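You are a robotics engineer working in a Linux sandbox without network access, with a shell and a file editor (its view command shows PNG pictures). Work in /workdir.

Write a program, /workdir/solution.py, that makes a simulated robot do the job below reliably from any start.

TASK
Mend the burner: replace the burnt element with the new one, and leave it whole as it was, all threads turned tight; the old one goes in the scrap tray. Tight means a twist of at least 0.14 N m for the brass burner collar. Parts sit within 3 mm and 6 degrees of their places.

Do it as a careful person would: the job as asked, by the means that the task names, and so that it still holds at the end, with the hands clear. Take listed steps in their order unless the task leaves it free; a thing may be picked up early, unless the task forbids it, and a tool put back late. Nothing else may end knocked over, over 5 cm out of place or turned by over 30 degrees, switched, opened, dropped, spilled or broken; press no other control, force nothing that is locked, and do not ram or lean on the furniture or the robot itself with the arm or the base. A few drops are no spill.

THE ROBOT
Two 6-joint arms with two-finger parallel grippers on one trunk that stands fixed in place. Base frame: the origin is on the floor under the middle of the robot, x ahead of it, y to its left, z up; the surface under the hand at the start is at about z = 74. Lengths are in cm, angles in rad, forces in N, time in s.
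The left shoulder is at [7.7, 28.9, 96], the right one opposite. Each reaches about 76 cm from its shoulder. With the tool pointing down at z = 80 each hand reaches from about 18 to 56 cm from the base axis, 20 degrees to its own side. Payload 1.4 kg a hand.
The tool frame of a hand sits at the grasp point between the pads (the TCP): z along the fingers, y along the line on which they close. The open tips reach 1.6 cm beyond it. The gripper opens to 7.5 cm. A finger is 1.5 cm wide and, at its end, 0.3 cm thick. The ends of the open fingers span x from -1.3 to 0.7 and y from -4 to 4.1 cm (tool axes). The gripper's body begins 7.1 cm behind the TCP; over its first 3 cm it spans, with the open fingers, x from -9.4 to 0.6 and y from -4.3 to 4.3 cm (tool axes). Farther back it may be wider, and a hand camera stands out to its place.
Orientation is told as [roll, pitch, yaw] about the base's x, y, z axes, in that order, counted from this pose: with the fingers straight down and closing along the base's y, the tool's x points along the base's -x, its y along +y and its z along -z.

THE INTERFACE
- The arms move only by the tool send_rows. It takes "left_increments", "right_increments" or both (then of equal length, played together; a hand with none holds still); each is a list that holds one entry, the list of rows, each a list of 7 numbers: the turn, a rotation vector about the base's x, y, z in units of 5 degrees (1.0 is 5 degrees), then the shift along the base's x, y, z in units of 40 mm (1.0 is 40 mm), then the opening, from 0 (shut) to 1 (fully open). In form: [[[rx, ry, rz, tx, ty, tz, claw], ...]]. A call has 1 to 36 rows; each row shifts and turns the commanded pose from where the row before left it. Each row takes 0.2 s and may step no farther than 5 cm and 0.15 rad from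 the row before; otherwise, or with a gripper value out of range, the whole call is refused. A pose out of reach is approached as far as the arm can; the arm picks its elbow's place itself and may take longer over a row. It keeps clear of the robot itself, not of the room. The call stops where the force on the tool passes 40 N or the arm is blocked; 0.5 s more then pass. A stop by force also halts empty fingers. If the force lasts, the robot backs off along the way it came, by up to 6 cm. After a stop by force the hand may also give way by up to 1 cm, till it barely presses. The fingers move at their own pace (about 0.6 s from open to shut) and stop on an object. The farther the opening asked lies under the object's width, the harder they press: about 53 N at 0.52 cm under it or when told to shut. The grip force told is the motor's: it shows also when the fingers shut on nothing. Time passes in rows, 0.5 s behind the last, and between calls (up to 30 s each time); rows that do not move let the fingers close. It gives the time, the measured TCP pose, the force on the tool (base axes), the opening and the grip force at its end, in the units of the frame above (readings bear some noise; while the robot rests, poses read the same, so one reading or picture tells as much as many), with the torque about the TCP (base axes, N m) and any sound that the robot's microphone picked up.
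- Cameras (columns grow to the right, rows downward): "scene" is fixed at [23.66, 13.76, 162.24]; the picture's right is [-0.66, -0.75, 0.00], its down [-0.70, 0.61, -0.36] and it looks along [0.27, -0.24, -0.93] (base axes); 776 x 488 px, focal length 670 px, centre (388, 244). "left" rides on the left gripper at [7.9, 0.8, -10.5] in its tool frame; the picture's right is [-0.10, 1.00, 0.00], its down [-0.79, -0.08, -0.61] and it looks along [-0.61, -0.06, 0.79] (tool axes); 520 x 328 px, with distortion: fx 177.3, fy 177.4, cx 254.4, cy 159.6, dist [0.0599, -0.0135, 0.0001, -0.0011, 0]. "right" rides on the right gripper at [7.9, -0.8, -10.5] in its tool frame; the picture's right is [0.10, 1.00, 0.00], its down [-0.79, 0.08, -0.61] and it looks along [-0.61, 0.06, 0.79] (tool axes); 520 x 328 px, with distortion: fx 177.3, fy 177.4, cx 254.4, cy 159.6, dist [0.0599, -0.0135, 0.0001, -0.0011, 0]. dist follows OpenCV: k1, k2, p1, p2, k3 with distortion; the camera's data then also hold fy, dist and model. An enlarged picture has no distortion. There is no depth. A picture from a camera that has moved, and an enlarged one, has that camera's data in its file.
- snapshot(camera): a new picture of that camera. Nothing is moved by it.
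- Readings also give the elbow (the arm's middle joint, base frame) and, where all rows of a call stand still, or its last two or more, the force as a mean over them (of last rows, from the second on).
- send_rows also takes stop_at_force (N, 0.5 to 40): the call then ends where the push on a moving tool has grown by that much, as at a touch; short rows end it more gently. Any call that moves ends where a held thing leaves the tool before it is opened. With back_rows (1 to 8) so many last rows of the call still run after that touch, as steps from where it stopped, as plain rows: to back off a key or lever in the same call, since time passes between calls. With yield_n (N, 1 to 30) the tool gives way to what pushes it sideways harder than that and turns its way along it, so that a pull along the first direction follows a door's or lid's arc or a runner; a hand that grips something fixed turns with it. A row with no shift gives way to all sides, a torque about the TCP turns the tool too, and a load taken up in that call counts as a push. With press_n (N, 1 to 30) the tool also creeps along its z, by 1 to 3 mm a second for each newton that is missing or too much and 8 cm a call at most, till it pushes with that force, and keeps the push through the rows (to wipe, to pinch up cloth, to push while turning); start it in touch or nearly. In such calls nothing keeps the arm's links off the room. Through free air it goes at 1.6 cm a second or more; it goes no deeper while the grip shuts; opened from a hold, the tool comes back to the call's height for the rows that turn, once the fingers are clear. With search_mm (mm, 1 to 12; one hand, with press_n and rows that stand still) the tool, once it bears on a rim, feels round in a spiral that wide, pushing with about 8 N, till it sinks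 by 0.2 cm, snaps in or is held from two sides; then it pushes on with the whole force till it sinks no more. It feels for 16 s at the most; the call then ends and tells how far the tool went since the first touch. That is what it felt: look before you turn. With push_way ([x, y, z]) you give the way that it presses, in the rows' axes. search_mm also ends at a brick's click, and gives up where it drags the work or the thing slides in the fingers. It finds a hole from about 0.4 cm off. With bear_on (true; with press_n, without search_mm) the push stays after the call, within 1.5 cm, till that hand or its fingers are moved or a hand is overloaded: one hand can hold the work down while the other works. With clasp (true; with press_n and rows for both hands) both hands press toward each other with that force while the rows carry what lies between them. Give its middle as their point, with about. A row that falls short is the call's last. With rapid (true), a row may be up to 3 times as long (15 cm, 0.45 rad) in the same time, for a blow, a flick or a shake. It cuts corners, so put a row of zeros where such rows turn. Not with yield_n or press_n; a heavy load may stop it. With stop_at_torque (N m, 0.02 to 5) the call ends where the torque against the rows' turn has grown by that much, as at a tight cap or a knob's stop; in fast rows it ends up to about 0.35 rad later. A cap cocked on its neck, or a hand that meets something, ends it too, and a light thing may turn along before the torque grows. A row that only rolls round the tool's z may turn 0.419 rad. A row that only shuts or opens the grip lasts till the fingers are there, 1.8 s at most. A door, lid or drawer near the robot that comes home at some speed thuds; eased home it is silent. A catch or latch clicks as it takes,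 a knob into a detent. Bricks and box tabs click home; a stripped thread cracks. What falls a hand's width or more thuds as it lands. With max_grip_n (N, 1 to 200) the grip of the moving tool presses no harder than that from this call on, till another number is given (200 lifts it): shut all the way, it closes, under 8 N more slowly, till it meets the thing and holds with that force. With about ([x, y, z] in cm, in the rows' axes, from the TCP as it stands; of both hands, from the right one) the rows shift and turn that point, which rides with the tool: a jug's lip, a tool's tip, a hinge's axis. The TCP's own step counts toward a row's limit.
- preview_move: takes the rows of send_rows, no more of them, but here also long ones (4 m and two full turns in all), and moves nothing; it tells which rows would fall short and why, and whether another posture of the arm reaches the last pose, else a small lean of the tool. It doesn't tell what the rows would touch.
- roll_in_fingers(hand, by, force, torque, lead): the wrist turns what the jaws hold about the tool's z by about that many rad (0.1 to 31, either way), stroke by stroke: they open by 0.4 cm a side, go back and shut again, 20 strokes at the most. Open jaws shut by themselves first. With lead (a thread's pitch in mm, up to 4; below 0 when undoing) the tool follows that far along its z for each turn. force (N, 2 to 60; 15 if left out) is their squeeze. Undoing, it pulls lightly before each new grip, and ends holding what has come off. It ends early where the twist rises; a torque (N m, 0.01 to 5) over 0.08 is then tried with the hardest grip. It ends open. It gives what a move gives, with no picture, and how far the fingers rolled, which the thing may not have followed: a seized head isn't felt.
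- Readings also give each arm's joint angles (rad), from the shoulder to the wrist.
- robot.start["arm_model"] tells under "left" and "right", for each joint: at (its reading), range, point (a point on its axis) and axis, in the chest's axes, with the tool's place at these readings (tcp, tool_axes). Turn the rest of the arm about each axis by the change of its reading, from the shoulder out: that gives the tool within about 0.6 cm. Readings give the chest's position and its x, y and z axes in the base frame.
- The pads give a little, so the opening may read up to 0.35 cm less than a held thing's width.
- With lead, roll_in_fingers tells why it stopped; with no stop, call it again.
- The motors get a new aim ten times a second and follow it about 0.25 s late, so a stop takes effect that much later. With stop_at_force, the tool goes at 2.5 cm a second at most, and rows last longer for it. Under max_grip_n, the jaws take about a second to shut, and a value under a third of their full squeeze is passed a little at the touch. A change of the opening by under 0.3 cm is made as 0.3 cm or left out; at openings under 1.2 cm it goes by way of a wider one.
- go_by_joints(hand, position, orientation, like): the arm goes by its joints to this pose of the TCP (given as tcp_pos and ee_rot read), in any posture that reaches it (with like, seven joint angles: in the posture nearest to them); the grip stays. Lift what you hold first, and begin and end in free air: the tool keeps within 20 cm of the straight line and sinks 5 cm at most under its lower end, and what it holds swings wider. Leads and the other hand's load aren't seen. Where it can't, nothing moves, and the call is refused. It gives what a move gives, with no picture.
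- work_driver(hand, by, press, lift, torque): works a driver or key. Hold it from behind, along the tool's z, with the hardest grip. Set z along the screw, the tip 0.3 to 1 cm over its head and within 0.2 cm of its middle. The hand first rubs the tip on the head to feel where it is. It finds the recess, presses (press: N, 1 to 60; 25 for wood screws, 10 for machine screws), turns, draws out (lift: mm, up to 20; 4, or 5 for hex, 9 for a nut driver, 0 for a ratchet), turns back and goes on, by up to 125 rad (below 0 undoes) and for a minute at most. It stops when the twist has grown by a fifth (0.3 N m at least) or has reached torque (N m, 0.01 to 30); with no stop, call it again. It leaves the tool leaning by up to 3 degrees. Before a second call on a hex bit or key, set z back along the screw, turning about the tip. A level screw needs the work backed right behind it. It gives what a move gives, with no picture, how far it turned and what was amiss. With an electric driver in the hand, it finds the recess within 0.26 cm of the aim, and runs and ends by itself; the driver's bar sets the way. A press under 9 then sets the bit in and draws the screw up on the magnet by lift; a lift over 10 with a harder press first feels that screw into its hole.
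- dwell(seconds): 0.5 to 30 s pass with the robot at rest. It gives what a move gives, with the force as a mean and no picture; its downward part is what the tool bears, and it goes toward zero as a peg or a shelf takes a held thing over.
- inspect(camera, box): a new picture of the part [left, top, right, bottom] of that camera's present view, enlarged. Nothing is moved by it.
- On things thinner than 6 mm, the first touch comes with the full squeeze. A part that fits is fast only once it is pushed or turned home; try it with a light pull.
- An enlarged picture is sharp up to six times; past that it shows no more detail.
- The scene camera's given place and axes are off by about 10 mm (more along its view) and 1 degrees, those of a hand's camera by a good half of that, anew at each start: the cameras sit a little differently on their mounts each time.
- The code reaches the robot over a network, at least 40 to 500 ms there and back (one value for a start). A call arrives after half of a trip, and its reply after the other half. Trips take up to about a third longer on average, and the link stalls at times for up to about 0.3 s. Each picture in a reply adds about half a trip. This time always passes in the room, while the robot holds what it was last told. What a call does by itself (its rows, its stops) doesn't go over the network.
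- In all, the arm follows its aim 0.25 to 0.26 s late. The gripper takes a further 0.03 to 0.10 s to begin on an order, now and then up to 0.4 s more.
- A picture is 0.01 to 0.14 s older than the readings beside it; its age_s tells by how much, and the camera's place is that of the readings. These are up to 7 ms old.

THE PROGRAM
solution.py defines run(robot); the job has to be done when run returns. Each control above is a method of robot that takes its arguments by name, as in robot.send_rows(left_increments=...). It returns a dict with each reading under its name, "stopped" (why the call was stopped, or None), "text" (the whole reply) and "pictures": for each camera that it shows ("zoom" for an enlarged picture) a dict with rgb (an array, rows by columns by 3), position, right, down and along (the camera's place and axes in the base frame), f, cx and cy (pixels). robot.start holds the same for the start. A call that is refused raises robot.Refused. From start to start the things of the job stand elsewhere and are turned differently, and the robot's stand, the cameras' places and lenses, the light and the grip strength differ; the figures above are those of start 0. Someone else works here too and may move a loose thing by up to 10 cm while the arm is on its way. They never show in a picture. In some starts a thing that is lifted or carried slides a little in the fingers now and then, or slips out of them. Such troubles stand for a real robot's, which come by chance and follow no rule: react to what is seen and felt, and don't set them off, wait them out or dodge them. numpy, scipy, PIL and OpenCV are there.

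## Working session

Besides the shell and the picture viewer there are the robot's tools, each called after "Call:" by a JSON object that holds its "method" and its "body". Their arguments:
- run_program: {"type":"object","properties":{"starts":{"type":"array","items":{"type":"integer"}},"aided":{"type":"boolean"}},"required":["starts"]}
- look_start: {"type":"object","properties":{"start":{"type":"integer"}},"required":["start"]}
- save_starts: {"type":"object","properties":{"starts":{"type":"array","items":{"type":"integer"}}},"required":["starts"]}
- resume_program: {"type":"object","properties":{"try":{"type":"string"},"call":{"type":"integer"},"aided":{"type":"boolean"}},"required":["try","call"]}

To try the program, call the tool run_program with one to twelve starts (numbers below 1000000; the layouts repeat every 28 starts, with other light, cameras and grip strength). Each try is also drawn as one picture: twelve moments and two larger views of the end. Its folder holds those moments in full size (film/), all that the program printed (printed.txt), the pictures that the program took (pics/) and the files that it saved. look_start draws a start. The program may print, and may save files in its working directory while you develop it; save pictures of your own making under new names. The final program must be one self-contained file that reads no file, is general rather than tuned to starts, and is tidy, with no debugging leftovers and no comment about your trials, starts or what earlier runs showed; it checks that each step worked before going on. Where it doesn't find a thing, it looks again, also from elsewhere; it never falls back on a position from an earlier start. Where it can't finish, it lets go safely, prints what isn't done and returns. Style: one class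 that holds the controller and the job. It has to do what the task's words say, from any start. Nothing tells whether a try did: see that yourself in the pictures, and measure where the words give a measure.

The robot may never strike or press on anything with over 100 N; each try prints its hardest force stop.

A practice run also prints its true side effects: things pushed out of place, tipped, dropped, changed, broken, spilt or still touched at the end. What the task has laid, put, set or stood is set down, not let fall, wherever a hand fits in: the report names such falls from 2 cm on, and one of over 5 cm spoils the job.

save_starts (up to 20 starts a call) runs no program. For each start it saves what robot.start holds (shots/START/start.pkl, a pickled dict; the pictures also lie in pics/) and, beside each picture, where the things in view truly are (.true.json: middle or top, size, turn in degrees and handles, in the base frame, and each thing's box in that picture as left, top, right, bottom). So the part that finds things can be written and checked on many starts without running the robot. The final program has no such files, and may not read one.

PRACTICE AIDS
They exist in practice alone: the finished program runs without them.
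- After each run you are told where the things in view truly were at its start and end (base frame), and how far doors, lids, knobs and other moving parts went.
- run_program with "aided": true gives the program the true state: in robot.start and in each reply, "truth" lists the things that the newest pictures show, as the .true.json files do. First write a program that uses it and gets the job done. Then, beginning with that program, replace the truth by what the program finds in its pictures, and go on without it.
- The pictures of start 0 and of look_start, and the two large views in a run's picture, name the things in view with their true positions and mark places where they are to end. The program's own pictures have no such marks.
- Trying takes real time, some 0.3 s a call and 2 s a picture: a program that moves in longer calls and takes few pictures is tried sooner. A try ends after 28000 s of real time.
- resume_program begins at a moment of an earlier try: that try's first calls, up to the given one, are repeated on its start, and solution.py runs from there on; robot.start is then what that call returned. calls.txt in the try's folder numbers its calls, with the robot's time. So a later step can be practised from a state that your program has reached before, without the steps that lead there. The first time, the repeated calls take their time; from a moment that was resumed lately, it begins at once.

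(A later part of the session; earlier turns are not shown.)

```bash
cd /workdir/src && cat c_ctl.py
```

```text
class Mender:
    """The controller and the job. Its methods act on self.hand, the hand that is at work."""

    def __init__(self, robot):
        self.robot = robot
        self.now = robot.start
        self.arms = robot.start["arm_model"]
        self.lenses = robot.start["pictures"]
        self.chest = pose(square_up(robot.start["chest axes"]), robot.start["chest position"])
        self.hand = "right"
        self.claw = {hand: 1.0 for hand in SIDE}
        self.aim = {hand: self.reading(hand) for hand in SIDE}  # the poses that the motors are told
        self.sag = {hand: np.zeros(6) for hand in SIDE}  # how far these have to lie beyond the poses wanted
        self.errors = np.zeros(2 * len(ARM_SD))
        self.cov = np.diag(np.r_[ARM_SD, ARM_SD, np.ones(6)] ** 2)
        self.calibrated = set()
        self.place = {}  # poses of the things on the table
        self.stack = {name: up(PARTS[name].seat) for name in ("old", "guard", "collar", "dome")}  # in the burner
        self.whole = True  # no part of the burner has been moved yet
        self.load = None  # the part in the hand
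        self.held = None  # its pose in the frame of the hand's camera
        self.lost = ["burner", "tray", "new"]  # what has to be looked for
        self.regrip = set()  # parts that have to be set down and taken anew before they go in
        self.foiled = []  # tool poses at which a grip has failed
        self.pins_seen = False  # whether it is known how the new element's pins lie in the fingers
        self.surveyed = False  # whether the table round the burner is mapped
        self.thread = "on"  # the collar's thread: "on", "off", or "tight" once its twist has been measured
        self.sockets = 0.0  # the direction of the burner's two sockets
        self.room = np.zeros(GRID.shape[:2])  # the radius of bare table round each cell

    # ------------------------------------------------------------------------------------------ the arm

    def call(self, control, **arguments):
        reply = getattr(self.robot, control)(**arguments)
        if "clock" in reply:
            before = self.reading()
            self.now = reply
            self.forget(difference(self.reading(), before))
        return reply

    def read(self, name, hand=None):
        return np.array(self.now[f"{hand or self.hand}_{name}"], float)

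    def reading(self, hand=None):
        """The tool's pose as the motors tell it."""
        turn = Rotation.from_euler("xyz", self.read("ee_rot", hand)).as_matrix()
        return pose(turn @ attitude(0, 0), self.read("tcp_pos", hand))

    def shoulder(self, hand=None):
        return apply(self.chest, self.arms[hand or self.hand]["point"][0])

    def bearing(self, point, hand=None):
        way = point[..., :2] - self.shoulder(hand)[:2]
        return np.arctan2(way[..., 1], way[..., 0])

    def chain(self, hand, joints):
        """The joints' axes and pivots, and the tool's pose, for each row of joint angles."""
        arm, frames, axes, pivots = self.arms[hand], np.tile(self.chest, (len(joints), 1, 1)), [], []
        for axis, pivot, angles in zip(arm["axis"], arm["point"], (joints - arm["at"]).T[..., None, None]):
            axes.append(frames[:, :3, :3] @ axis)
            pivots.append(frames[:, :3] @ (*pivot, 1))
            x, y, z = axis
            twist = np.array([(0, -z, y, 0), (z, 0, -x, 0), (-y, x, 0, 0), (0, 0, 0, 0)])
            twist[:, 3] = -twist[:, :3] @ pivot
            frames = frames @ (np.eye(4) + np.sin(angles) * twist + (1 - np.cos(angles)) * (twist @ twist))
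        return np.stack(axes, 1), np.stack(pivots, 1), frames @ pose(square_up(arm["tool_axes"]), arm["tcp"])

    def limits(self, hand):
        """The least and the greatest angle to use of each joint, as it truly stands."""
        low, high = np.array(self.arms[hand]["range"]).T + self.errors[SLOT[hand]][:7] * (MARGIN > 0)
        return low + MARGIN, high - MARGIN

    def solve(self, hand, targets):
        """The postures that come nearest to tool poses: their joint angles, tool poses and the slopes between these."""
        weight = np.array([20, 20, 20, 1, 1, 1])
        joints, step = np.tile([0, 0.5, 0, 1.7, 0.5, 1.57, 0], (len(targets), 1)), 0
        joints[:, 0] = self.bearing(targets[:, :3, 3], hand)
        for _ in range(20):
            joints = np.clip(joints + step, *self.limits(hand))
            axes, pivots, tools = self.chain(hand, joints)
            slopes = np.dstack([axes, np.cross(axes, tools[:, None, :3, 3] - pivots)]) * (MARGIN > 0)[:, None]
            miss, slope = difference(targets, tools) * weight, slopes * weight
            if abs(miss).max() < 0.02:
                break
            step = np.linalg.solve(slope @ slope.swapaxes(1, 2) + 0.5 * np.eye(7), slope @ miss[..., None])[..., 0]
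            step /= np.maximum(1, 2 * abs(step).max(1, keepdims=True))
        return joints, tools, slopes

    def true_tool(self, joints, reading):
        """Where the tool truly is at a reading, and its twist for each of the arm's errors."""
        errors = self.errors[SLOT[self.hand]]
        (axes,), (pivots,), _ = self.chain(self.hand, joints[None])
        links = [((pivots[1] + pivots[3]) / 2, 1.2, 1), ((pivots[3] + pivots[4]) / 2, 1.0, 3),
                 ((pivots[4] + pivots[5]) / 2, 0.45, 4), (pivots[6], 0.4, 5),
                 ((2 * pivots[6] + reading[:3, 3]) / 3, 0.8, 6)]
        load = sum((np.arange(7) <= last) * (np.cross(middle - pivots, [0, 0, -0.098 * mass]) * axes).sum(1)
                   for middle, mass, last in links)
        factors = np.array([np.ones(7), load, joints - self.arms[self.hand]["at"], np.ones(7)])
        bent = np.eye(4)
        for axis, pivot, angle in zip(axes, pivots, (factors * errors[JOINTS].reshape(4, 7)).sum(0)):
            bent = bent @ about(pivot, axis * angle)
        stand = pose(place=errors[STAND][3:]) @ about(pivots[0], errors[STAND][:3])
        tool = nudged(stand @ bent @ reading, errors[DRIFT])
        return tool, np.c_[np.tile(np.r_[axes.T, np.cross(pivots, axes).T], 4) * factors.ravel(),
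                           twists(np.eye(3), pivots[0]), twists(np.eye(3), tool[:3, 3])]

    def tool(self):
        return self.true_tool(self.read("joint angles"), self.reading())[0]

    def mount(self):
        """The camera's pose in the tool's frame."""
        s = SIDE[self.hand]
        axes = square_up([(-0.1 * s, 1, 0), (-0.79, -0.08 * s, -0.61), (-0.61, -0.06 * s, 0.79)])
        return nudged(pose(axes, (7.9, 0.8 * s, -10.5)), self.errors[SLOT[self.hand]][MOUNT])

    def camera(self):
        return self.tool() @ self.mount()

    def as_read(self, targets):
        """The readings at which the tool truly is at these poses."""
        goals = np.array(targets)
        for _ in range(2):
            true = [self.true_tool(joints, goal)[0] for joints, goal in zip(self.solve(self.hand, goals)[0], goals)]
            goals = goals @ inv(true) @ targets
        return goals

    def send(self, aims=(), **options):
        """Lead the motors through aims, and come to rest. False if a stop at a torque was asked for and came."""
        hand, steps = self.hand, []
        for last, aim in zip([self.aim[hand], *aims], aims):
            way = difference(aim, last)
            count = int(max(norm(way[3:]) / 4.9, norm(way[:3]) / 0.149)) + 1
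            steps += [way / count] * count
        steps.append(np.zeros(6))
        for batch in np.array_split(steps, (len(steps) + 35) // 36):
            rows = np.c_[np.degrees(batch[:, :3]) / 5, batch[:, 3:] / 4, [self.claw[hand]] * len(batch)]
            before = self.reading()
            reply = self.call("send_rows", **{f"{hand}_increments": [rows.tolist()]}, **options)
            hitch = reply["stopped"] or "out of reach" * ("out of reach" in reply["text"])
            if reply["stopped"]:
                self.aim[hand] = nudged(self.reading(), self.sag[hand])
            else:
                self.aim[hand] = reduce(nudged, [difference(self.reading(), before)] if hitch else batch, self.aim[hand])
            self.check_hold(slipped="left the tool" in hitch)
            if reply["stopped"] and "stop_at_torque" in options:
                return False
            if hitch:
                raise Mishap(f"the hand was stopped ({hitch})")
        return True

    def push(self, *targets, pace=0.6, shake=0.0, **options):
        """Lead the tool through true poses, whatever it meets, by pace cm a row.

        The aim runs ahead by as much as friction holds each joint back. A shake that dies away
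        at the end leaves the joints in the middle of the range in which friction holds them.
        """
        goals, last, aims = self.as_read(targets), self.reading(), []
        for goal, slope in zip(goals, self.solve(self.hand, goals)[2]):
            way = difference(goal, last)
            lead = FRICTION * np.clip(way @ np.linalg.pinv(slope) / 0.003, -1, 1) @ slope
            count = int(max(norm(way[3:]) / pace, norm(way[:3]) / 0.135)) + 1
            aims += [nudged(nudged(last, way * (row + 1) / count), lead) for row in range(count)]
            last = goal
        if shake:
            aims += [nudged(last, shake * (1 - row / 7) * np.r_[0, 0, 0, np.cos(2.2 * row + np.r_[2.2, 2.2, 0.6])])
                     for row in range(8)]
        return self.send([nudged(aim, self.sag[self.hand]) for aim in aims], **options)

    def move(self, *targets, pace=2.5, exact=False):
        """Take the tool through true poses in free air, and learn from where it ends how far the arm sags."""
        way = norm(difference(targets[-1], self.tool())[3:])
        self.push(*targets, pace=pace, shake=0.7 * exact)
        miss = difference(targets[-1], self.tool())
        if norm(miss[3:]) > 3:
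            self.sag[self.hand] *= 0.5
            raise Mishap("the hand is held back")
        self.sag[self.hand] += miss * (0.9 if exact else min(0.2 + way / 50, 0.5))

    def rise(self, height):
        self.move(*self.within_reach(up(height) @ self.tool()[None]), pace=0.8)

    def within_reach(self, tools):
        return self.solve(self.hand, tools)[1]

    def fingers(self, width, force=200):
        self.claw[self.hand] = float(np.clip(width / 7.5, 0, 1))
        self.send([self.aim[self.hand]], max_grip_n=force)

    def travel(self, target, exact=False):
        """Go up, across over what stands in the way and past the trunk, and down to a pose."""
        start = self.tool()
        near, far = (pose(rot([0, 0, -self.bearing(end[:3, 3])]) @ end[:3, :3], end[:3, 3]) for end in (start, target))
        path = [nudged(near, s * difference(far, near)) for s in np.linspace(0, 1, 3 + int(apart(start, target) / 4))]
        path = np.array([nudged(frame, (0, 0, self.bearing(frame[:3, 3]), 0, 0, 0)) for frame in path])
        path[1:-1, 0, 3] += np.maximum(1.5 - off_trunk(path[1:-1]), 0)
        obstacles, spare = self.obstacles(), min(1.5 + apart(start, target) / 5, 3.5)
        hang = 2
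        if self.load:
            on_tool = inv(start) @ self.where(self.load)
            hang = max(frame[2, 3] - extent(self.load, frame @ on_tool)[0] for frame in path)
        below = (norm(obstacles[:, :2] - path[:, None, :2, 3], axis=2) < obstacles[:, 2] + 4 + spare).any(0)
        path[:, 2, 3] = np.maximum(path[:, 2, 3], max([TABLE_Z + 2.3, *obstacles[below, 3]]) + hang + spare)
        while clearance(path, obstacles).min() < spare - 0.5:
            path[:, 2, 3] = np.maximum(path[:, 2, 3], path[:, 2, 3].min() + 1)
        path = self.within_reach(path)
        self.move(path[0], *path, pace=2 if self.load else 3)
        if exact or not alike(path[-1], target, 0.03, 1):
            self.move(*self.within_reach(target[None]), pace=1.5, exact=exact)

    def view(self, point, heading=0.0, lean=0.2, back=8, height=26):
        """Go where the hand's camera looks down on a point. False if the arm has no such pose."""
        frame = pose(rot([0, 0, self.bearing(point)]), (*point[:2], TABLE_Z))
        options = np.array([frame @ pose(attitude(heading * share, lean), (shift - back, 0, height))
                            for share in (1, 0.5) for shift in (0, 4, -4, 8, -8, -14, -20)])
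        options = options[self.strain(self.hand, options) < 1]
        if len(options):
            self.travel(options[0])
        return len(options) > 0

    def withdraw(self):
        rest = pose(attitude(0, 0.3), (32, 34 * SIDE[self.hand], TABLE_Z + 30))
        if not alike(rest, self.tool(), 0.3, 5):
            self.travel(rest)

    def use(self, hand):
        """Put a hand to work, with the other one out of its way."""
        if not self.load:
            self.hand, = set(SIDE) - {hand}
            self.withdraw()
            self.hand = hand
        if hand not in self.calibrated and "burner" not in self.lost:
            self.calibrate()

    # ------------------------------------------------------------------------------------------ calibration

    def forget(self, step):
        """What was learnt of play and drift holds only near the pose where it was seen."""
        way = norm(step[3:]) + 15 * norm(step[:3])
        keep, slot = np.ones(len(self.cov)), SLOT[self.hand]
        keep[slot][PLAY], keep[slot][DRIFT] = np.exp(-way / 0.3), np.exp(-way / 12)
        self.errors[slot] *= keep[slot]
        self.cov *= np.outer(keep, keep)
        self.cov[slot, slot] += np.diag((1 - keep[slot] ** 2) * ARM_SD ** 2)

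    def expected(self, what):
        """The pose of the burner or the fingers in the camera's frame, and its slope to the filter's state."""
        tool, arm = self.true_tool(self.read("joint angles"), self.reading())
        camera = tool @ self.mount()
        thing = self.place[what] if what == "burner" else tool
        slope = np.zeros((6, len(self.cov)))
        slope[:, SLOT[self.hand]] = -np.c_[arm * (what == "burner"), twists(tool[:3, :3], camera[:3, 3])]
        slope[3:] += np.cross(slope[:3].T, thing[:3, 3]).T
        slope[:, SLOT["burner"]] = np.eye(6) * (what == "burner")
        return inv(camera) @ thing, np.kron(np.eye(2), camera[:3, :3].T) @ slope

    def sight(self, pic, what, model):
        """Correct the filter by a picture of the burner or of the fingers. False if they are not seen."""
        guess, slope = self.expected(what)
        spread = slope @ self.cov @ slope.T + np.diag([0.001] * 3 + [0.01] * 3) ** 2
        share, seen, info = fit(pic, [guess], model, spread)
        if share < 0.45:
            return False
        for _ in range(2):
            step = self.cov @ slope.T @ np.linalg.solve(spread, difference(seen, self.expected(what)[0]))
            self.errors += step[:len(self.errors)]
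            if "burner" in self.place:
                self.place["burner"] = nudged(self.place["burner"], step[SLOT["burner"]])
        self.cov -= self.cov @ slope.T @ np.linalg.solve(info @ spread + np.eye(6), info) @ slope @ self.cov
        self.cov = (self.cov + self.cov.T) / 2
< truncated lines 270-288 >
...ic, self.read("opening")))
                if not self.observe("burner") and not self.spot("burner", self.picture()):
                    self.lose("burner")
        self.calibrated.add(self.hand)

    # ------------------------------------------------------------------------------------------ looking

    def where(self, name):
        if name == self.load:
            return self.camera() @ self.held
        return self.place["burner"] @ self.stack[name] if name in self.stack else self.place[name]

    def things(self):
        return [*self.place, *(self.stack if "burner" in self.place else []), *([self.load] if self.load else [])]

    def solids(self, viewpoint, without):
        """The solids of the things whose places are known, in the frame of a viewpoint."""
        return [body for name in self.things() if name not in without + self.lost
                for body in placed(BODIES[name], inv(viewpoint) @ self.where(name))]

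    def surface(self, eye, points, without):
        """The z at which the lines from an eye through points meet the table or a known thing."""
        viewpoint = pose(attitude(0, 0), eye)
        rays = apply(inv(viewpoint), points)
        return np.maximum(eye[2] - cast(self.solids(viewpoint, list(without)), rays / rays[:, 2:])[0], TABLE_Z)

    def model(self, pic, name):
        """The edges of a thing, as far as the others leave them in sight. The burner, while whole, is one thing."""
        group = [name] + [part for part in self.stack if name == "burner" and self.whole]
        bodies = BODIES[name] + [body for part in group[1:] for body in placed(BODIES[part], self.stack[part])]
        return solid_edges(pic, bodies, self.solids(pic["pose"], group), 0.2 if name in PARTS else 0.25)

    def shoot(self, point, half):
        """An enlarged picture from the hand of what lies within half cm of a point."""
        lens = self.lenses[self.hand]
        size = np.array(lens["rgb"].shape[1::-1])
        local = apply(inv(self.camera()), point)
        flat = np.clip(local[:2] / max(local[2], 3), -1.4, 1.4)
        bulge = np.polyval([lens["dist"][1], lens["dist"][0], 1], flat @ flat)
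        span = size * np.clip(half / max(local[2], 3) * lens["f"] / size[1], 1 / 12, 0.498)
        middle = np.clip(flat * bulge * lens["f"] + (lens["cx"], lens["cy"]), span, size - span)
        return self.picture([int(value) for value in (*(middle - span), *(middle + span))])

    def picture(self, box=None):
        """The hand camera's view or a part of it, with the camera's true pose and a mask of the hand."""
        box = box or [0, 0, *self.lenses[self.hand]["rgb"].shape[1::-1]]
        pic = dict(self.call("inspect", camera=self.hand, box=box)["pictures"]["zoom"], pose=self.camera(), maps={})
        pic["soft"] = cv2.GaussianBlur(pic["rgb"].astype(np.float32), (0, 0), 0.7)
        finger = np.array([(0.7, 0, 1.6), (0.7, 0.3, 1.6), (-0.8, 0, 1.6), (0.7, 2.7, -6), (0.7, 0, -6),
                           (-5, 0, -2.4), (-8, 0, -6)]) + (0, self.read("opening") / 2, 0)
        hidden = np.zeros(pic["rgb"].shape[:2], np.uint8)
        for corners in (finger, finger * (1, -1, 1), list(product((0.7, -9), (5, -5), (-5.8, -13)))):
            pixels = to_pixels(pic, apply(inv(self.mount()), corners))
            cv2.fillConvexPoly(hidden, cv2.convexHull(pixels.astype(np.int32)), 1)
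        pic["hidden"] = cv2.dilate(hidden, None, iterations=int(pic["f"] * 0.012) + 1) > 0
        return pic

    def measure(self, pic, name, guesses, doubt, axes=np.eye(3)):
        """A thing's pose and the share of its edges seen. The guesses may be off by doubt, in turn and shift."""
        axes = np.kron(np.eye(2), pic["pose"][:3, :3].T @ axes)
        share, seen, _ = fit(pic, inv(pic["pose"]) @ guesses, self.model(pic, name), axes * np.square(doubt) @ axes.T)
        return pic["pose"] @ seen, share

    def record(self, name, frame):
        if name == self.load:
            self.held = inv(self.camera()) @ frame
        elif name in self.stack:
            self.stack[name] = inv(self.place["burner"]) @ frame
        else:
            self.place[name] = frame if name in PARTS else pose(rot([0, 0, yaw(frame)]), (*frame[:2, 3], TABLE_Z))

    def observe(self, name, least=0.5):
        """Measure anew where a thing is, from where the hand stands. False if too few of its edges show there."""
        if name == "burner":
            return self.observe_burner()
        frame, axes = self.where(name), np.eye(3)
        pic = self.shoot(middle_of(name, frame), LOOKS[name].radius + (1.5 if name == self.load else 2))
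        if name == self.load:
            axes, pads = self.tool()[:3, :3], apply(self.tool(), (0, 0, 1))
            swung = [about(pads, axes[:, 1] * angle) @ frame for angle in np.arange(-0.9, 1, 0.15)]
            trials = [([frame], (0.04, 0.05, 0.04, 0.15, 0.15, 0.15)), (swung, (0.1, 0.1, 0.1, 0.6, 0.3, 0.6))]
        elif name in self.stack:
            trials = [([frame], (0.03, 0.03, 0.001, 0.08, 0.08, 0.4))]
        else:
            trials = [([frame], (0.02, 0.02, 0.1, 1, 1, 0.3) if tilt(frame) < 0.1 else (0.08, 0.08, 0.1, 1, 1, 0.7))]
        best, most = None, least
        for guesses, doubt in trials:
            seen, share = self.measure(pic, name, guesses, doubt, axes)
            share -= 0.15 * norm(seen[:3, 2] - frame[:3, 2])
            if share > most:
                best, most = seen, share + 0.05
            if share > 0.72:
                break
        if best is not None:
            self.record(name, best)
        if name == "guard" and name not in self.lost and (best is not None or name not in self.place):
            self.check_guard(pic)
        return best is not None

    def clay_seen(self, pic, frame):
        """Whether clay shows on the wall, and on the top, of a guard ring with this pose."""
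        frame = inv(pic["pose"]) @ frame
        front = np.arctan2(*inv(frame)[1::-1, 3])
        arcs = [(front + np.linspace(-1, 1, 15), 2.34, 0.9), (front + np.linspace(-2, 2, 15), 1.9, 1.7)]
        points = apply(frame, [np.c_[r * np.cos(arc), r * np.sin(arc), 0 * arc + z] for arc, r, z in arcs])
        wall, top = (tone(sample(pic["soft"], to_pixels(pic, points)))[..., 1] > 0.45).mean(1)
        return wall > 0.25, top > 0.6

    def check_guard(self, pic):
        """Notice that the guard ring and the dish have come apart."""
        wall, top = self.clay_seen(pic, self.where("guard"))
        if top or not wall:
            self.split_guard("ring" if wall else "dish")

    def split_guard(self, kept=None):
        """Go on with the guard ring and the dish singly. If the hand held both, it has kept this one."""
        frame, held = self.where("guard"), self.load == "guard"
        self.stack.pop("guard", None)
        self.place.pop("guard", None)
        self.lost = [name for name in self.lost if name != "guard"]
        for name, at in BODIES["guard"]:
            if held and name == kept:
                self.load = name
            else:
                self.lost.append(name)
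            self.record(name, frame @ at)
        raise Mishap("the guard ring and the dish have come apart")

    def observe_burner(self):
        top, slope = self.stack_top(), self.expected("burner")[1][3:5]
        unsure = np.sqrt(np.trace(slope @ self.cov @ slope.T))
        pic = self.shoot(apply(self.place["burner"], (0, 0, top / 2)), 3 + top / 2 + unsure)
        for doubt in (0.03, 1.5):
            self.cov[SLOT["burner"], SLOT["burner"]] += np.diag([0, 0, doubt / 10, doubt, doubt, 0]) ** 2
            if self.sight(pic, "burner", self.model(pic, "burner")):
                if not self.stack:
                    self.find_sockets(pic)
                return True
        return False

    def find_sockets(self, pic):
        """Tell by their darkness along which side of the bare burner its two sockets lie."""
        frame = inv(self.camera()) @ self.place["burner"]
        points = [apply(frame @ spin(quarter * np.pi / 2), (PIN_OFFSET, 0, 6.15)) for quarter in range(4)]
        pixels = to_pixels(pic, np.reshape(points, (2, 2, 3)))
        light = tone(sample(cv2.erode(pic["soft"], None), pixels))[..., 0].max(0)
        if in_view(pic, pixels).all() and np.ptp(light) > 0.3:
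            self.sockets = light.argmin() * np.pi / 2

    def find_pins(self):
        """Turn the new element's pose about its axis till its pins lie where brass shows, if it does so clearly."""
        pic = self.shoot(self.where("new")[:3, 3], 2.5)
        frame = inv(pic["pose"]) @ self.where("new")
        pixels = to_pixels(pic, apply(frame, (0, 0, 0.5)) + np.mgrid[-1.5:1.5:60j, -1.5:1.5:60j, 0:1].T[0])
        warmth = tone(sample(pic["soft"], pixels))[..., 1:].sum(2).ravel()
        brass = np.clip((warmth - np.median(warmth)) / 0.6, 0, 1) - 0.5
        rays = to_rays(pic, pixels.reshape(-1, 2))
        body, angles = cast([("new", frame)], rays)[0], np.radians(np.arange(-90, 90, 1.5))
        pins = [("pin", pose(place=(side * PIN_OFFSET, 0, 0))) for side in (1, -1)]
        shown = np.array([cast(placed(pins, frame @ spin(angle)), rays)[0] < body for angle in angles])
        scores = shown @ brass
        best = scores.argmax()
        rival = scores[abs(np.sin(angles - angles[best])) > 0.6].max()
        self.pinfo = (shown[best].sum(), scores[best], rival, np.median(scores), np.degrees(angles[best]))
        if min(scores[best] / 0.3, (scores[best] - rival) / 0.12) > max(shown[best].sum(), 25):
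            self.record("new", self.where("new") @ spin(angles[best]))
            self.pins_seen = True

    def lose(self, name):
        self.place[name] = self.where(name)
        self.stack.pop(name, None)
        self.lost.append(name)
        raise Mishap(f"the {title(name)} is not where it was")

    def confirm(self, name):
        """Measure anew where a thing is that has to be there."""
        if not self.observe(name):
            self.lose(name)

    def spot(self, name, wide, keen=False):
        """Take a close look at whatever resembles a thing in a wide picture. True if the thing is among it."""
        look, last = LOOKS[name], self.place.get(name)
        score = likeness(wide, name, self.room)
        score[np.min([norm(GRID - self.shoulder(hand), axis=2) for hand in SIDE], axis=0) > 73] = 0
        for near, span in ((last, 12), (self.place.get("burner"), 35)):
            if near is not None:
                score /= 1 + np.minimum(norm(GRID[..., :2] - near[:2, 3], axis=2) / span, 2) ** 2
        cells = list(islice(peaks_of(score, 2 * look.radius, 0.001), 12 if keen else 5))
        closeups, best, most = {}, None, 0.5
        for (poses, doubt, askew), cell in product(resting_poses(name), cells):
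            eye, point = wide["pose"][:3, 3], GRID[cell] + (0, 0, look.height)
            if askew and not keen and (last is None or norm(point[:2] - last[:2, 3]) > 14):
                continue
            if name in PARTS:
                point += (self.surface(eye, [point], PARTS) - TABLE_Z) * (eye - point) / (eye - point)[2]
            if cell not in closeups:
                closeups[cell] = self.shoot(point, 2 * look.radius + 2)
            frame, share = self.measure(closeups[cell], name, pose(place=point - (0, 0, look.height)) @ poses, doubt)
            share -= 0.05 * askew
            if share > most and self.may_be(name, frame, closeups[cell], 2.5 if keen else 1.1):
                best, most = frame, share
            if most > 0.72:
                break
        return best is not None and self.accept(name, best, sure=most > 0.72 and tilt(best) < 0.2)

    def spot_on_burner(self, name):
        """Look whether a part has fallen onto its place in the burner."""
        if not self.observe("burner"):
            return False
        seats = [self.place["burner"] @ up(PARTS[name].seat + lift) for lift in (0, 0.9)]
        pic = self.shoot(middle_of(name, seats[0]), LOOKS[name].radius + 2.5)
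        frame, share = self.measure(pic, name, seats, (0.04, 0.04, 0.001, 0.15, 0.15, 0.3))
        if share > 0.68 and self.may_be(name, frame, pic, np.inf):
            del self.place[name]
            self.stack[name] = inv(self.place["burner"]) @ frame
        return name in self.stack

    def may_be(self, name, frame, pic, slack):
        """Whether a thing can be where it seems to be: within slack cm of a support, and not where another part is."""
        if name not in PARTS:
            return True
        if name == "guard" and self.clay_seen(pic, frame) != (True, False):
            return False
        middle = middle_of(name, frame)
        support = self.surface(ZENITH, middle + list(product((0, 1.5, -1.5), (0, 1.5, -1.5), [0])), PARTS).max()
        others = [other for other in self.place if other in PARTS and other not in self.lost]
        return TABLE_Z - 1.2 < extent(name, frame)[0] < support + slack and all(
            norm((middle - middle_of(other, self.place[other]))[:2]) > 2.5
            for other in others if {name, other} != {"ring", "dish"})

    def accept(self, name, frame, sure):
        """Note a thing as found. Unless that is sure, it also has to show from another side."""
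        if name == "burner":
            self.assume_burner(frame)
            return self.observe(name)
        before = self.place.pop(name, None)
        self.record(name, frame)
        if sure or self.view(frame[:3, 3], -0.5, 0.4, 3, 16) and self.observe(name, least=0.58):
            return True
        del self.place[name]
        if before is not None:
            self.place[name] = before
        return False

    def find(self, name):
        """Look for a lost thing: round its last place, then from elsewhere, with either hand, and more keenly."""
        hands = [self.hand] if self.load else sorted(SIDE, key=lambda hand: hand != self.hand)
        last = [self.place[name][:2, 3]] if name in self.place else []
        rounds = {False: [(39, 16), (37, 38), (52, 30), (39, -4)], True: [(50, 10), (32, 26), (46, 46), (32, 0)]}
        if name in PARTS and last and apart(self.place[name], self.place["burner"]) < 8:
            if self.view(self.place["burner"][:3, 3], 0, 0.3, 1, 19) and self.spot_on_burner(name):
                return self.lost.remove(name)
        for (keen, points), hand in product(rounds.items(), hands):
            self.use(hand)
            for point in [*last, *np.multiply(points, (1, SIDE[hand]))]:
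                if self.view(point, height=16 if self.load else 26) and self.spot(name, self.map_table(), keen):
                    return self.lost.remove(name)
            if name == "guard":
                self.split_guard()
        raise Stuck(f"the {title(name)} is nowhere to be seen")

    def map_table(self):
        """Take a wide picture, and note the bare table that it shows."""
        wide = self.picture()
        if "burner" not in self.lost:
            self.room = np.maximum(self.room, bare_table(wide, self.place["burner"]))
        return wide
```

```bash
cd /workdir/src && sed -n 266,292p c_ctl.py; echo -----; sed -n 1,260p d_job.py
```

```text
            if "burner" in self.place:
                self.place["burner"] = nudged(self.place["burner"], step[SLOT["burner"]])
        self.cov -= self.cov @ slope.T @ np.linalg.solve(info @ spread + np.eye(6), info) @ slope @ self.cov
        self.cov = (self.cov + self.cov.T) / 2
        return True

    def assume_burner(self, frame):
        """Start the filter's burner afresh at a roughly known pose."""
        slot = SLOT["burner"]
        self.place["burner"] = pose(rot([0, 0, yaw(frame)]), (*frame[:2, 3], TABLE_Z))
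        self.cov[slot], self.cov[:, slot] = 0, 0
        self.cov[slot, slot] = np.diag([0.002, 0.002, 0.1, 2, 2, 0.03]) ** 2

    def calibrate(self):
        """Look at the fingers and at the burner from several postures."""
        views = [(7.5, 0, 0.4, 6, 21), (4.5, -1, 0.3, 0, 20), (2, 1, 0.3, 0, 20), (6, 0, 0.7, 6, 20),
                 (3, 0, 0.3, 0, 19)]
        for opening, *posture in views:
            self.claw[self.hand] = opening / 7.5
            if self.view(self.place["burner"][:3, 3], *posture):
                pic = self.shoot(self.tool()[:3, 3], 4.5)
                pic["hidden"][:] = False
                self.sight(pic, "fingers", finger_edges(pic, self.read("opening")))
                if not self.observe("burner") and not self.spot("burner", self.picture()):
                    self.lose("burner")
        self.calibrated.add(self.hand)

-----
    # ------------------------------------------------------------------------------------------ planning

    def stack_top(self, without=None):
        return max([6.2] + [extent(name, at)[1] for name, at in self.stack.items() if name != without])

    def obstacles(self, without=None):
        """Upright cylinders round the known things: x, y, radius and top."""
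        burner = self.place.get("burner")
        steps = [] if burner is None else [(7.8, 1.7), (5.2, 5), (3, self.stack_top(without))]
        found = [(*burner[:2, 3], radius, TABLE_Z + top) for radius, top in steps]
        found += [(*middle_of(name, frame)[:2], 7.5 if name == "tray" else 3.2, extent(name, frame)[1])
                  for name, frame in self.place.items() if name not in ("burner", without)]
        return np.reshape(found, (-1, 4))

    def strain(self, hand, tools):
        """The cost of tool poses near the joints' ends or the robot's trunk; infinite where the arm cannot go."""
        gap, cost = off_trunk(tools), np.full(len(tools), np.inf)
        near = (gap > 0) & (norm(tools[:, :3, 3] - self.shoulder(hand), axis=1) < 74)
        if near.any():
            (joints, reached, _), (low, high) = self.solve(hand, tools[near]), self.limits(hand)
            tight = np.maximum(COMFORT - np.minimum(joints - low, high - joints), 0) / (COMFORT + 1e-3)
            cost[near] = np.where(alike(reached, tools[near], 0.005, 0.1), 2 * (tight ** 2).sum(1), np.inf)
        return cost + np.maximum(1 - gap / 1.5, 0) ** 2

    def effort(self, hand, tools, name):
        """The cost of taking or leaving a part at these tool poses, coming from above; infinite where it cannot be."""
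        gap = clearance(tools, self.obstacles(without=name))
        spread = np.outer((1, -1), PARTS[name].width / 2 + np.r_[0.3, 1.4]).ravel()
        tips = carried(tools, list(product((0.7, -0.8), spread, [1.6])))
        sunk = self.surface(ZENITH, tips.reshape(-1, 3), [name]).reshape(tips.shape[:2]) - tips[..., 2]
        able = (gap > -0.3) & (tips[..., 2].min(1) > TABLE_Z + (-0.5 if self.load else 0.15))
        cost = np.where(able, np.maximum(0.8 - gap, 0) ** 2 + 3 * np.clip(sunk.max(1), 0, 1), np.inf)
        for height in (0, 6):
            able = np.isfinite(cost)
            cost[able] += self.strain(hand, up(height) @ tools[able])
        return cost

    def awkwardness(self, hand, tools, sideways=False):
        """The cost of tool poses: for a turned or rolled wrist, and for coming low over what is not bare table."""
        heading = np.arctan2(-tools[:, 0, 1], tools[:, 1, 1]) - self.bearing(tools[:, :3, 3], hand)
        turn, roll = np.arccos(np.cos(heading)), abs(tools[:, 2, 1])
        points = carried(tools, [(0, 3.7, 1.6), (0, -3.7, 1.6), HULL[0, :3]])
        cells = np.clip((points[..., :2] - GRID[0, 0, :2]) / CELL, 0, np.array(self.room.shape) - 1).astype(int)
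        unknown = (self.room[cells[..., 0], cells[..., 1]] < (0.5, 0.5, 3)) & (points[..., 2] < TABLE_Z + np.r_[3, 3, 10])
        cost = 0.3 * (turn - 1.5 * sideways) ** 2 + 4 * roll ** 2 + 0.15 * unknown.sum(1)
        return np.where((turn < 1.6) & (roll < 0.35) & (tools[:, 2, 2] < -0.25), cost, np.inf)

    def reluctance(self, hand, point):
        """The cost of working at a point with this hand."""
        stretch = max(norm(point[:2] - self.shoulder(hand)[:2]) - 48, 0)
        return 0.5 * (hand != self.hand) + 0.7 * (hand not in self.calibrated) + 0.1 * stretch

    def grips(self, hand, name):
        """The tool's poses on a part by which the hand can take it, or holds it, with their costs."""
        frame = self.where(name)
        if name == self.load:
            return (inv(frame) @ self.tool())[None], np.zeros(1)
        upright, frame = tilt(frame) < 0.2, up(max(TABLE_Z - extent(name, frame)[0], 0)) @ frame
        first = self.bearing(frame[:3, 3], hand) - yaw(frame) if upright else np.arctan2(frame[2, 1], frame[2, 0])
        best = PARTS[name].lean
        choices = [(first + step * np.pi / 12, lean) for step in range(24) for lean in best + 0.125 * np.arange(-30, 30)
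                   if (0 <= lean < 1.1 if upright else abs(lean) < np.pi)]
        grips, leans = np.array([grip_on(name, *choice) for choice in choices]), np.array(choices)[:, 1]
        costs = self.awkwardness(hand, frame @ grips) + 4 * np.minimum((leans - best) ** 2, 0.5)
        if name == "new" and upright and not self.pins_seen:
            costs += 3 * (leans < best)  # from a steeper hand the pins are hidden under the element
        if hand == self.hand:
            costs -= 1.5 * alike(frame @ grips, self.tool(), 0.06, 0.7)
        for tool in self.foiled:
            costs += 2 * alike(frame @ grips, tool, 0.45, 2)
        able = np.isfinite(costs)
        costs[able] += self.effort(hand, frame @ grips[able], name)
        able = np.isfinite(costs)
        return grips[able], costs[able] + self.reluctance(hand, frame[:3, 3])

    def spots(self, hand, name, shared):
        """The best places on the bare table for a part, with their costs; if shared, near both hands."""
        room = self.room.copy()
        for x, y, radius, _ in self.obstacles(without=name):
            room = np.minimum(room, norm(GRID[..., :2] - (x, y), axis=2) - min(radius + 1.3, 7))
        reach = {side: norm(GRID[..., :2] - self.shoulder(side)[:2], axis=2) for side in SIDE}
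        cost = 0.05 * norm(GRID - self.place["burner"][:3, 3], axis=2) + 0.5 * np.maximum(5.5 - room, 0) ** 2
        for side in SIDE if shared else [hand]:
            cost += 0.15 * np.maximum(abs(reach[side] - 41) - 8, 0)
        cost += 0.1 * np.maximum(GRID[..., 0] - max(self.place["burner"][0, 3], 40), 0)
        if name != "new" and "new" in self.place:
            cost += 0.3 * np.maximum(14 - norm(GRID - self.place["new"][:3, 3], axis=2), 0)
        cost[(room < 3.7) | (GRID[..., 0] < 26) | (GRID[..., 1] * SIDE[hand] < -18)] = np.inf
        return [(cost[cell], pose(place=GRID[cell])) for cell in islice(peaks_of(-cost, 5, -20), 6)]

    def goals(self, hand, name, support, shared):
        """The poses on a support that a part may be given, with their costs."""
        turns = np.arange(24) * np.pi / 12
        if support == "burner":
            seat = up(PARTS[name].seat + THREAD * (name == "collar"))
            if name == "new":
                return [(0, seat @ spin(self.sockets + turn)) for turn in (0, np.pi)]
            return [(0.8 * (turn > 0 and name != "collar"), seat @ spin(turn)) for turn in turns]
        if support == "tray":
            places = [(0.3 * np.hypot(x, y), pose(place=(x, y, 0.4))) for x, y in product((0, 2, -2), (0, 1.2, -1.2))]
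        else:
            places = self.spots(hand, name, shared)
        sockets = yaw(self.place["burner"]) + self.sockets
        return [(cost + (name == "new") * abs(np.sin(turn - sockets)), place @ spin(turn))
                for cost, place in places for turn in turns]

    def plan_with(self, hand, name, grips, support, slant, shared):
        """The cheapest plan to leave a part on a support, slanted about the line on which the fingers close."""
        (grips, grip_costs), goals = grips, self.goals(hand, name, support, shared)
        if not len(grips) or not goals:
            return None
        base = self.place.get(support, up(0))
        slants = np.array([lying(name, slant * grip[:3, 1]) if slant else up(0) for grip in grips])
        poses = np.array([goal for _, goal in goals])[:, None] @ slants
        tools = (base @ poses @ grips).reshape(-1, 4, 4)
        costs = np.add.outer([cost for cost, _ in goals], grip_costs).ravel()
        costs += self.awkwardness(hand, tools, sideways=support == "table" and abs(slant) > 1)
        order = np.argsort(costs)[:np.isfinite(costs).sum()]
        totals = np.full(len(costs), np.inf)
        for first in range(0, len(order), 300):
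            batch = order[first:first + 300]
            if totals.min() > costs[batch[0]] + 0.1:
                totals[batch] = costs[batch] + self.effort(hand, tools[batch], name)
        best = totals.argmin()
        if np.isinf(totals[best]):
            return None
        return Plan(totals[best], hand, grips[best % len(grips)], support, poses.reshape(-1, 4, 4)[best])

    def plan(self, name, support):
        """How to get a part onto a support or, failing that, how to put it on the table for a better grip."""
        grips = {hand: self.grips(hand, name) for hand in ([self.hand] if self.load else SIDE)}
        rights = PARTS[name].rights
        unfit = name in self.regrip or self.load == "new" and not self.pins_seen
        for slant in (0, rights / 2, rights, np.pi / 2):
            for onto in dict.fromkeys((support, "table")):
                if onto == "burner" and (slant or unfit):
                    continue
                plans = [self.plan_with(hand, name, grips[hand], onto, signed, onto != support)
                         for hand in grips for signed in {slant, -slant}]
                if any(plans):
                    return min(filter(None, plans), key=lambda plan: plan.cost)
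        raise Stuck(f"no hand can bring the {title(name)} to the {support}")

    # ------------------------------------------------------------------------------------------ moving parts

    def check_hold(self, slipped):
        """Notice a part that has left the fingers."""
        name = self.load
        if name and (slipped or self.read("opening") < 0.5 * PARTS[name].width):
            self.place[name], self.load = self.where(name), None
            self.lost.append(name)
            raise Mishap(f"the {title(name)} slipped out of the fingers")

    def approach(self, name, grip):
        """Bring the open fingers down round a part, and centre them on it by sight."""
        above = extent(name, up(0))[1] - PARTS[name].band[0] + 0.8
        landmark = "burner" if name in self.stack else name
        self.claw[self.hand] = min((PARTS[name].width + 2) / 7.5, 1.0)
        self.travel(up(above + 2.5) @ self.where(name) @ grip, exact=True)
        self.confirm(landmark)
        if name == "guard" and name in self.stack:
            self.observe(name)
        self.foiled.append(self.where(name) @ grip)
        self.move(up(above) @ self.where(name) @ grip, self.where(name) @ grip, pace=0.8, exact=True)
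        for slack in (1, 1, 1.3, 1.7, 2.5):
            self.confirm(landmark)
            miss = (inv(self.where(name) @ grip) @ self.tool())[:3, 3]
            if abs(miss[1]) < slack * (0.07 if name == "new" else 0.1) and norm(miss) < slack * 0.2:
                return
            self.move(self.where(name) @ grip, pace=0.5, exact=True)
        raise Mishap(f"the fingers do not get round the {title(name)}")

    def take(self, name, support):
        """Pick a part up, by a grip that suits where it is to go."""
        self.pins_seen = False
        for again in (False, True, True):
            plan = self.plan(name, support)
            if again and plan.hand == self.hand and alike(self.where(name) @ plan.grip, self.tool(), 0.06, 0.7):
                break
            if again:
                self.rise(3)
            self.use(plan.hand)
            self.approach(name, plan.grip)
            if name != "new" or tilt(self.where(name)) > 0.2:
                break
            self.foiled.pop()
            self.find_pins()
        tool = self.tool()
        self.fingers(0, PARTS[name].force)
        if abs(self.read("opening") - PARTS[name].width) > 0.5:
            raise Mishap(f"the fingers did not close on the {title(name)}")
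        frame, seated = self.where(name), name in self.stack
        (self.stack if seated else self.place).pop(name)
        self.load, self.whole, self.foiled = name, False, []
        self.record(name, frame)
        if name == "collar" and seated:
            self.try_pull(tool, inv(self.place["burner"]) @ frame)
        self.push(up(2 + seated * PARTS[name].entry) @ tool)
        self.check_load()

    def try_pull(self, tool, seated):
        """Lift the collar a little, and leave it on the burner if that is seen to come along."""
        self.push(up(1.8) @ tool, shake=0.5)
        pic = self.shoot(apply(self.place["burner"], (0, 0, 3)), 7)
        burner, share = self.measure(pic, "burner", [self.place["burner"]], (0.05, 0.05, 0.05, 0.4, 0.4, 0.6))
        if share > 0.5 and (inv(burner) @ self.where("collar"))[2, 3] < seated[2, 3] + 0.5:
            self.load, self.stack["collar"], self.thread = None, seated, "on"
            self.push(tool)
            raise Mishap("the collar is not free yet")

    def check_load(self):
        """See how the part lies in the fingers now."""
        if not self.observe(self.load):
            self.regrip.add(self.load)
        elif self.load == "new" and not self.pins_seen and apart(self.tool(), self.place["burner"]) > 6:
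            self.find_pins()

    def carrying(self, frame):
        """The tool's pose that gives its load this pose."""
        return frame @ inv(self.where(self.load)) @ self.tool()

    def lower(self, goal):
        """Take the load down to a pose, and on till the soft arm lags because the load bears on something."""
        tool = self.carrying(goal)
        height = self.tool()[2, 3] - tool[2, 3]
        for level in (*np.linspace(height, -0.5, int(max(height, 0) / 1.6) + 2)[1:], -0.9, -1.3, -1.7):
            self.push(up(level) @ tool, pace=0.3, shake=0.5)
            if self.tool()[2, 3] > tool[2, 3] + level + 0.35:
                break

    def ease_down(self, goal):
        """Take the load down to a pose in small steps, so that it cannot press on a loose part that it meets."""
        tool = self.carrying(goal)
        for level in np.arange(self.tool()[2, 3] - tool[2, 3], 0, -0.3)[1:]:
            self.push(up(level) @ tool, pace=0.3)
            if self.tool()[2, 3] > tool[2, 3] + level + 0.38:
                self.rise(PARTS[self.load].entry + 2.5)
                if self.view(goal[:3, 3], 0, 0.5, 0, 19):
                    self.confirm("burner")
                    self.confirm("guard" if "guard" in self.stack else "dish")
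                raise Mishap(f"the {title(self.load)} caught on its way down")

    def wiggle(self, goal):
        """Feel round with the load, pushing it down toward a pose."""
        tool = self.carrying(goal)
        tool[2, 3] = self.tool()[2, 3] - 0.7
        aim, phase = nudged(self.as_read([tool])[0], self.sag[self.hand]), np.linspace(0, 6 * np.pi, 34)
        circles = np.cos(np.outer(phase, (0, 0, 1.6, 1, 1, 0)) + (0, 0, 0, 0, np.pi / 2, 0)) * (0, 0, 0.15, 0.6, 0.6, 0)
        self.send([nudged(aim, step) for step in circles * np.sin(phase / 6)[:, None] ** 2])

    def seat(self, goal):
        """Centre the load over the burner by sight, and slide it home."""
        name = self.load
        if name == "collar":
            goal = pose(place=self.stack.get("guard", self.stack.get("dish"))[:3, 3] * (0.5, 0.5, 0)) @ goal
        for height, tolerance in ((1, 0), (0.5, 0.07), (0.5, 0.08), (0.5, 0.1), (0.5, 0.12)):
            self.move(self.carrying(up(PARTS[name].entry + height) @ self.place["burner"] @ goal), pace=0.6, exact=True)
            self.confirm("burner")
            self.check_load()
            if apart(self.where(name), self.place["burner"] @ goal) < tolerance:
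```

```bash
cd /workdir/src && sed -n 260,520p d_job.py
```

```text
            if apart(self.where(name), self.place["burner"] @ goal) < tolerance:
                break
        if name == "collar":
            self.ease_down(up(0.5) @ self.place["burner"] @ goal)
        for wiggles in (False, True):
            if wiggles:
                self.wiggle(self.place["burner"] @ goal)
            self.lower(self.place["burner"] @ goal)
            self.confirm("burner")
            self.observe(name)
            if self.is_home(name, inv(self.place["burner"]) @ self.where(name)):
                return
        raise Mishap(f"the {title(name)} did not go home")

    def is_home(self, name, frame):
        """Whether a part with this pose in the burner is on its seat, or the collar on its thread."""
        highest = PARTS[name].seat + 0.25 + THREAD * (name == "collar")
        return frame[2, 3] < highest and norm(frame[:2, 3]) < 0.45 and tilt(frame) < 0.09

    def set_down(self, goal):
        """Stand the load on the table or in the tray."""
        self.move(self.carrying(up(1.2) @ goal), pace=0.8)
        self.lower(goal)
        if extent(self.load, self.where(self.load))[0] > extent(self.load, goal)[0] + 0.9:
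            self.room = np.minimum(self.room, np.maximum(norm(GRID[..., :2] - goal[:2, 3], axis=2) - 3, 0))
            raise Mishap(f"something lies where the {title(self.load)} was to go")

    def release(self, support):
        """Let go of the load, draw the fingers up, and see that it stays."""
        name, frame = self.load, self.where(self.load)
        self.push(up(-0.1) @ self.tool())
        self.load = None
        self.regrip.discard(name)
        (self.stack if support == "burner" else self.place)[name] = None
        self.record(name, frame)
        self.fingers(PARTS[name].width + 2)
        self.rise(extent(name, up(0))[1] - PARTS[name].band[0] + 2.5)
        if support == "burner":
            self.confirm("burner")
        self.confirm(name)

    def put(self, support):
        """Carry the load to a support, or to the table if it needs another grip, and leave it there."""
        name = self.load
        for again in (False, True, True, True):
            plan = self.plan(name, support)
            height = 2.5 + PARTS[name].entry * (plan.support == "burner")
            above = self.carrying(up(height) @ self.place.get(plan.support, up(0)) @ plan.goal)
            if again and alike(above, self.tool(), 0.15, 1.8):
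                break
            self.travel(above)
            self.check_load()
            if plan.support != "table":
                self.confirm(plan.support)
        if plan.support == "burner":
            self.seat(plan.goal)
        else:
            self.set_down(self.place.get(plan.support, up(0)) @ plan.goal)
        self.release(plan.support)

    def is_on(self, name, support):
        if support == "burner":
            return name in self.stack and self.is_home(name, self.stack[name])
        if name not in self.place or name in self.lost:
            return False
        if support == "tray":
            return (abs(middle_of(name, inv(self.place["tray"]) @ self.place[name])) < (4.5, 3.6, 2.8)).all()
        return apart(self.place[name], self.place["burner"]) > 8

    def bring(self, name, support):
        """Get a part one stage nearer to being on its support, and the collar to being tight."""
        if name == "collar" and support == "burner" and self.is_on(name, support):
            return self.tighten()
        if name == "collar" and name in self.stack and self.thread != "off":
            self.unscrew()
        if not self.load:
            self.take(name, support)
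        self.put(support)

    # ------------------------------------------------------------------------------------------ the thread

    def collar_grip(self, heading, lean, hand=None):
        """The tool's pose on the collar, at a heading counted from the arm's own."""
        foot = apply(self.place["burner"], (0, 0, self.stack["collar"][2, 3]))
        return pose(place=foot) @ grip_on("collar", self.bearing(foot, hand) + heading, lean)

    def reach_for_collar(self, way):
        """Put the best hand round the collar. Gives its lean, and its headings through a stroke in this way."""
        headings, options = 0.13 * np.arange(-12, 13), []
        for hand, lean in product(SIDE, (0.1, 0.25, 0.4, 0.55, 0.7)):
            efforts = self.effort(hand, np.array([self.collar_grip(h, lean, hand) for h in headings]), "collar")
            cost = self.reluctance(hand, self.place["burner"][:3, 3]) + 3 * abs(lean - PARTS["collar"].lean)
            options += [(cost - 0.15 * count + 0.02 * abs(2 * first + count - len(headings))
                         + 0.5 * efforts[first:first + count].max(), hand, lean, first, count)
                        for count in range(6, 20) for first in range(len(headings) - count + 1)]
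        cost, hand, lean, first, count = min(options)
        if np.isinf(cost):
            raise Stuck("no hand can turn the collar")
        headings = headings[first:first + count][::way]
        self.use(hand)
        self.approach("collar", inv(self.where("collar")) @ self.collar_grip(headings[0], lean))
        self.foiled = []
        return lean, headings

    def screwed(self, tool, angle, press):
        """A tool's pose on the collar, turned along the thread and pushed down by press cm."""
        return up(PITCH * angle / (2 * np.pi) - press) @ about(self.place["burner"][:3, 3], (0, 0, angle)) @ tool

    def stroke(self, turn, press, **options):
        """Grip the collar and turn it, pushing down. False if its twist stopped the hand."""
        tool = self.tool()
        self.fingers(0, PARTS["collar"].force)
        angles = np.linspace(0, turn, int(abs(turn) / 0.13) + 2)[1:]
        return self.push(*[self.screwed(tool, angle, press) for angle in angles], pace=2.5, **options)

    def swing_back(self, lean, heading):
        """Stop pushing, open the fingers and take them round to a heading. Gives the collar's height over its seat."""
        self.push(self.tool())
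        self.fingers(7.5)
        turn = difference(self.tool(), self.collar_grip(heading, lean))[2]
        self.move(*[self.collar_grip(heading + left, lean)
                    for left in np.linspace(turn, 0, int(abs(turn) / 0.4) + 2)[1:]])
        self.cov[SLOT["burner"], SLOT["burner"]] += np.diag([0, 0, 0.03, 0.1, 0.1, 0]) ** 2
        self.confirm("burner")
        if not self.observe("collar"):
            raise Mishap("the collar is not seen on the burner")
        for _ in range(3):
            if not alike(self.collar_grip(heading, lean), self.tool(), 0.035, 0.35):
                self.move(self.collar_grip(heading, lean))
        return self.stack["collar"][2, 3] - PARTS["collar"].seat

    def unscrew(self):
        """Turn the collar up its thread till it rises no more, at first holding the burner down by it."""
        lean, headings = self.reach_for_collar(1)
        height, heights, span = self.stack["collar"][2, 3] - PARTS["collar"].seat, [], np.ptp(headings)
        count = int(np.ceil(4 / span))
        for _ in range(int(40 / span)):
            self.thread = "off" if height > THREAD - 0.2 else "on"
            self.stroke(span, 0.8 * (height < 0.05))
            height = self.swing_back(lean, headings[0])
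            heights.append(height)
            if self.thread == "off" and len(heights) > count and height - heights[-1 - count] < 0.07:
                return self.rise(5)
        raise Mishap("the collar does not come up its thread")

    def tighten(self):
        """Screw the collar down till it is on its seat and bears the twist; if it jams, it is put on anew."""
        lean, headings = self.reach_for_collar(-1)
        height, firm = self.stack["collar"][2, 3] - PARTS["collar"].seat, 0
        for _ in range(int(40 / np.ptp(headings))):
            free, self.thread = 2 * np.pi * height / PITCH - 0.9, "on"
            if height < 0.2 and (firm or free < 0.5):
                if self.twist_home(np.ptp(headings)):
                    self.thread = "tight" if self.swing_back(lean, headings.mean()) < 0.2 else "on"
                    return self.rise(5)
            elif firm > 1:
                self.rise(5)
                if height < THREAD - 0.1:
                    self.unscrew()
                return self.take("collar", "burner")
            else:
                ran = self.stroke(-min(free, np.ptp(headings)), 0.5, stop_at_torque=0.1)
                firm = 0 if ran and self.read("moment")[2] < TIGHT else firm + 1
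            height = self.swing_back(lean, headings[0])
        raise Mishap("the collar does not go down its thread")

    def twist_home(self, span):
        """Turn the collar step by step, holding the burner down by it. True once the twist is measured as tight."""
        tool, turn, firm = self.tool(), 0, 0
        self.fingers(0, PARTS["collar"].force)
        while turn < span and firm < 4:
            turn += 0.04 if firm else 0.1
            self.push(self.screwed(tool, -turn, 1 + 0.4 * firm), pace=3)
            twist = self.read("moment")[2]
            firm = firm + 1 if twist > TIGHT / 2 else 0
            if twist > TIGHT + 0.1:
                break
        return self.call("dwell", seconds=0.5)[f"{self.hand}_moment"][2] > TIGHT

    # ------------------------------------------------------------------------------------------ the job

    def survey(self):
        """Map the bare table on both sides of the burner."""
        burner = self.place["burner"][:3, 3]
        for side in (-12, 12):
            if self.view(burner + rot([0, 0, self.bearing(burner)]) @ (-4, side, 0)):
                self.map_table()
        self.surveyed = True

    def back_off(self):
        """Get the hand clear after a mishap."""
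        if not self.load and self.claw[self.hand] == 0:
            with suppress(Mishap):
                self.push(self.tool())
            self.fingers(self.read("opening") + 1.7)
        if self.tool()[2, 3] < TABLE_Z + 20:
            self.rise(PARTS[self.load].entry + 2.5 if self.load else 6)

    def to_do(self):
        """What is left of the job, in order: each part that has to be moved, and where to."""
        order = ["new", *(("ring", "dish") if "ring" in self.things() else ["guard"]), "collar", "dome"]
        loose = [] if self.thread == "tight" else ["collar"]
        missing = list(dropwhile(lambda name: self.is_on(name, "burner") and name not in loose, order))
        clearing = [(name, "table") for name in missing[:0:-1]] + [("old", "tray")]
        return [step for step in clearing if not self.is_on(*step)] + [(name, "burner") for name in missing]

    def next_step(self):
        """The method that comes next, with its arguments; None once the job is done."""
        if self.lost:
            return self.find, "burner" if "burner" in self.lost else self.lost[0]
        if not self.surveyed:
            return self.survey,
        for name, support in self.to_do()[:1]:
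            return (self.bring, name, support) if self.load in (None, name) else (self.put, "table")

    def work(self):
        """Take step after step, getting over mishaps, till nothing is left to do."""
        tries, mishaps, shaken = Counter(), Counter(), False
        while step := (self.back_off,) if shaken else self.next_step():
            tries[step] += 1
            if tries[step] > (40 if shaken else 12):
                raise Stuck("a step failed again and again")
            try:
                step[0](*step[1:])
                shaken = False
            except Mishap as mishap:
                print(f"Trying again: {mishap}.")
                shaken = True
                mishaps[self.load] += 1
                if self.load and mishaps[self.load] % 3 == 0:
                    self.regrip.add(self.load)

    def let_go(self):
        """Set down what the hand still holds, and take the hand away."""
        troubles = Mishap, Stuck, self.robot.Refused
        for in_place in (False, False, True, True):
            with suppress(*troubles):
                if self.load and in_place:
                    frame = self.where(self.load)
                    self.lower(up(TABLE_Z - extent(self.load, frame)[0]) @ frame)
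                    self.release("table")
                elif self.load:
                    self.put("table")
        for leave in (self.back_off, self.withdraw):
            with suppress(*troubles):
                leave()

    def mend(self):
        try:
            self.work()
            print("The burner is mended.")
        except (Stuck, self.robot.Refused) as trouble:
            left = [f"{title(name)} to the {support}" for name, support in self.to_do()]
            left += ["tightening the collar"] * (self.thread != "tight")
            print(f"Giving up: {trouble}. Not done: {'; '.join(left)}.")
        finally:
            self.let_go()


def run(robot):
    Mender(robot).mend()
```

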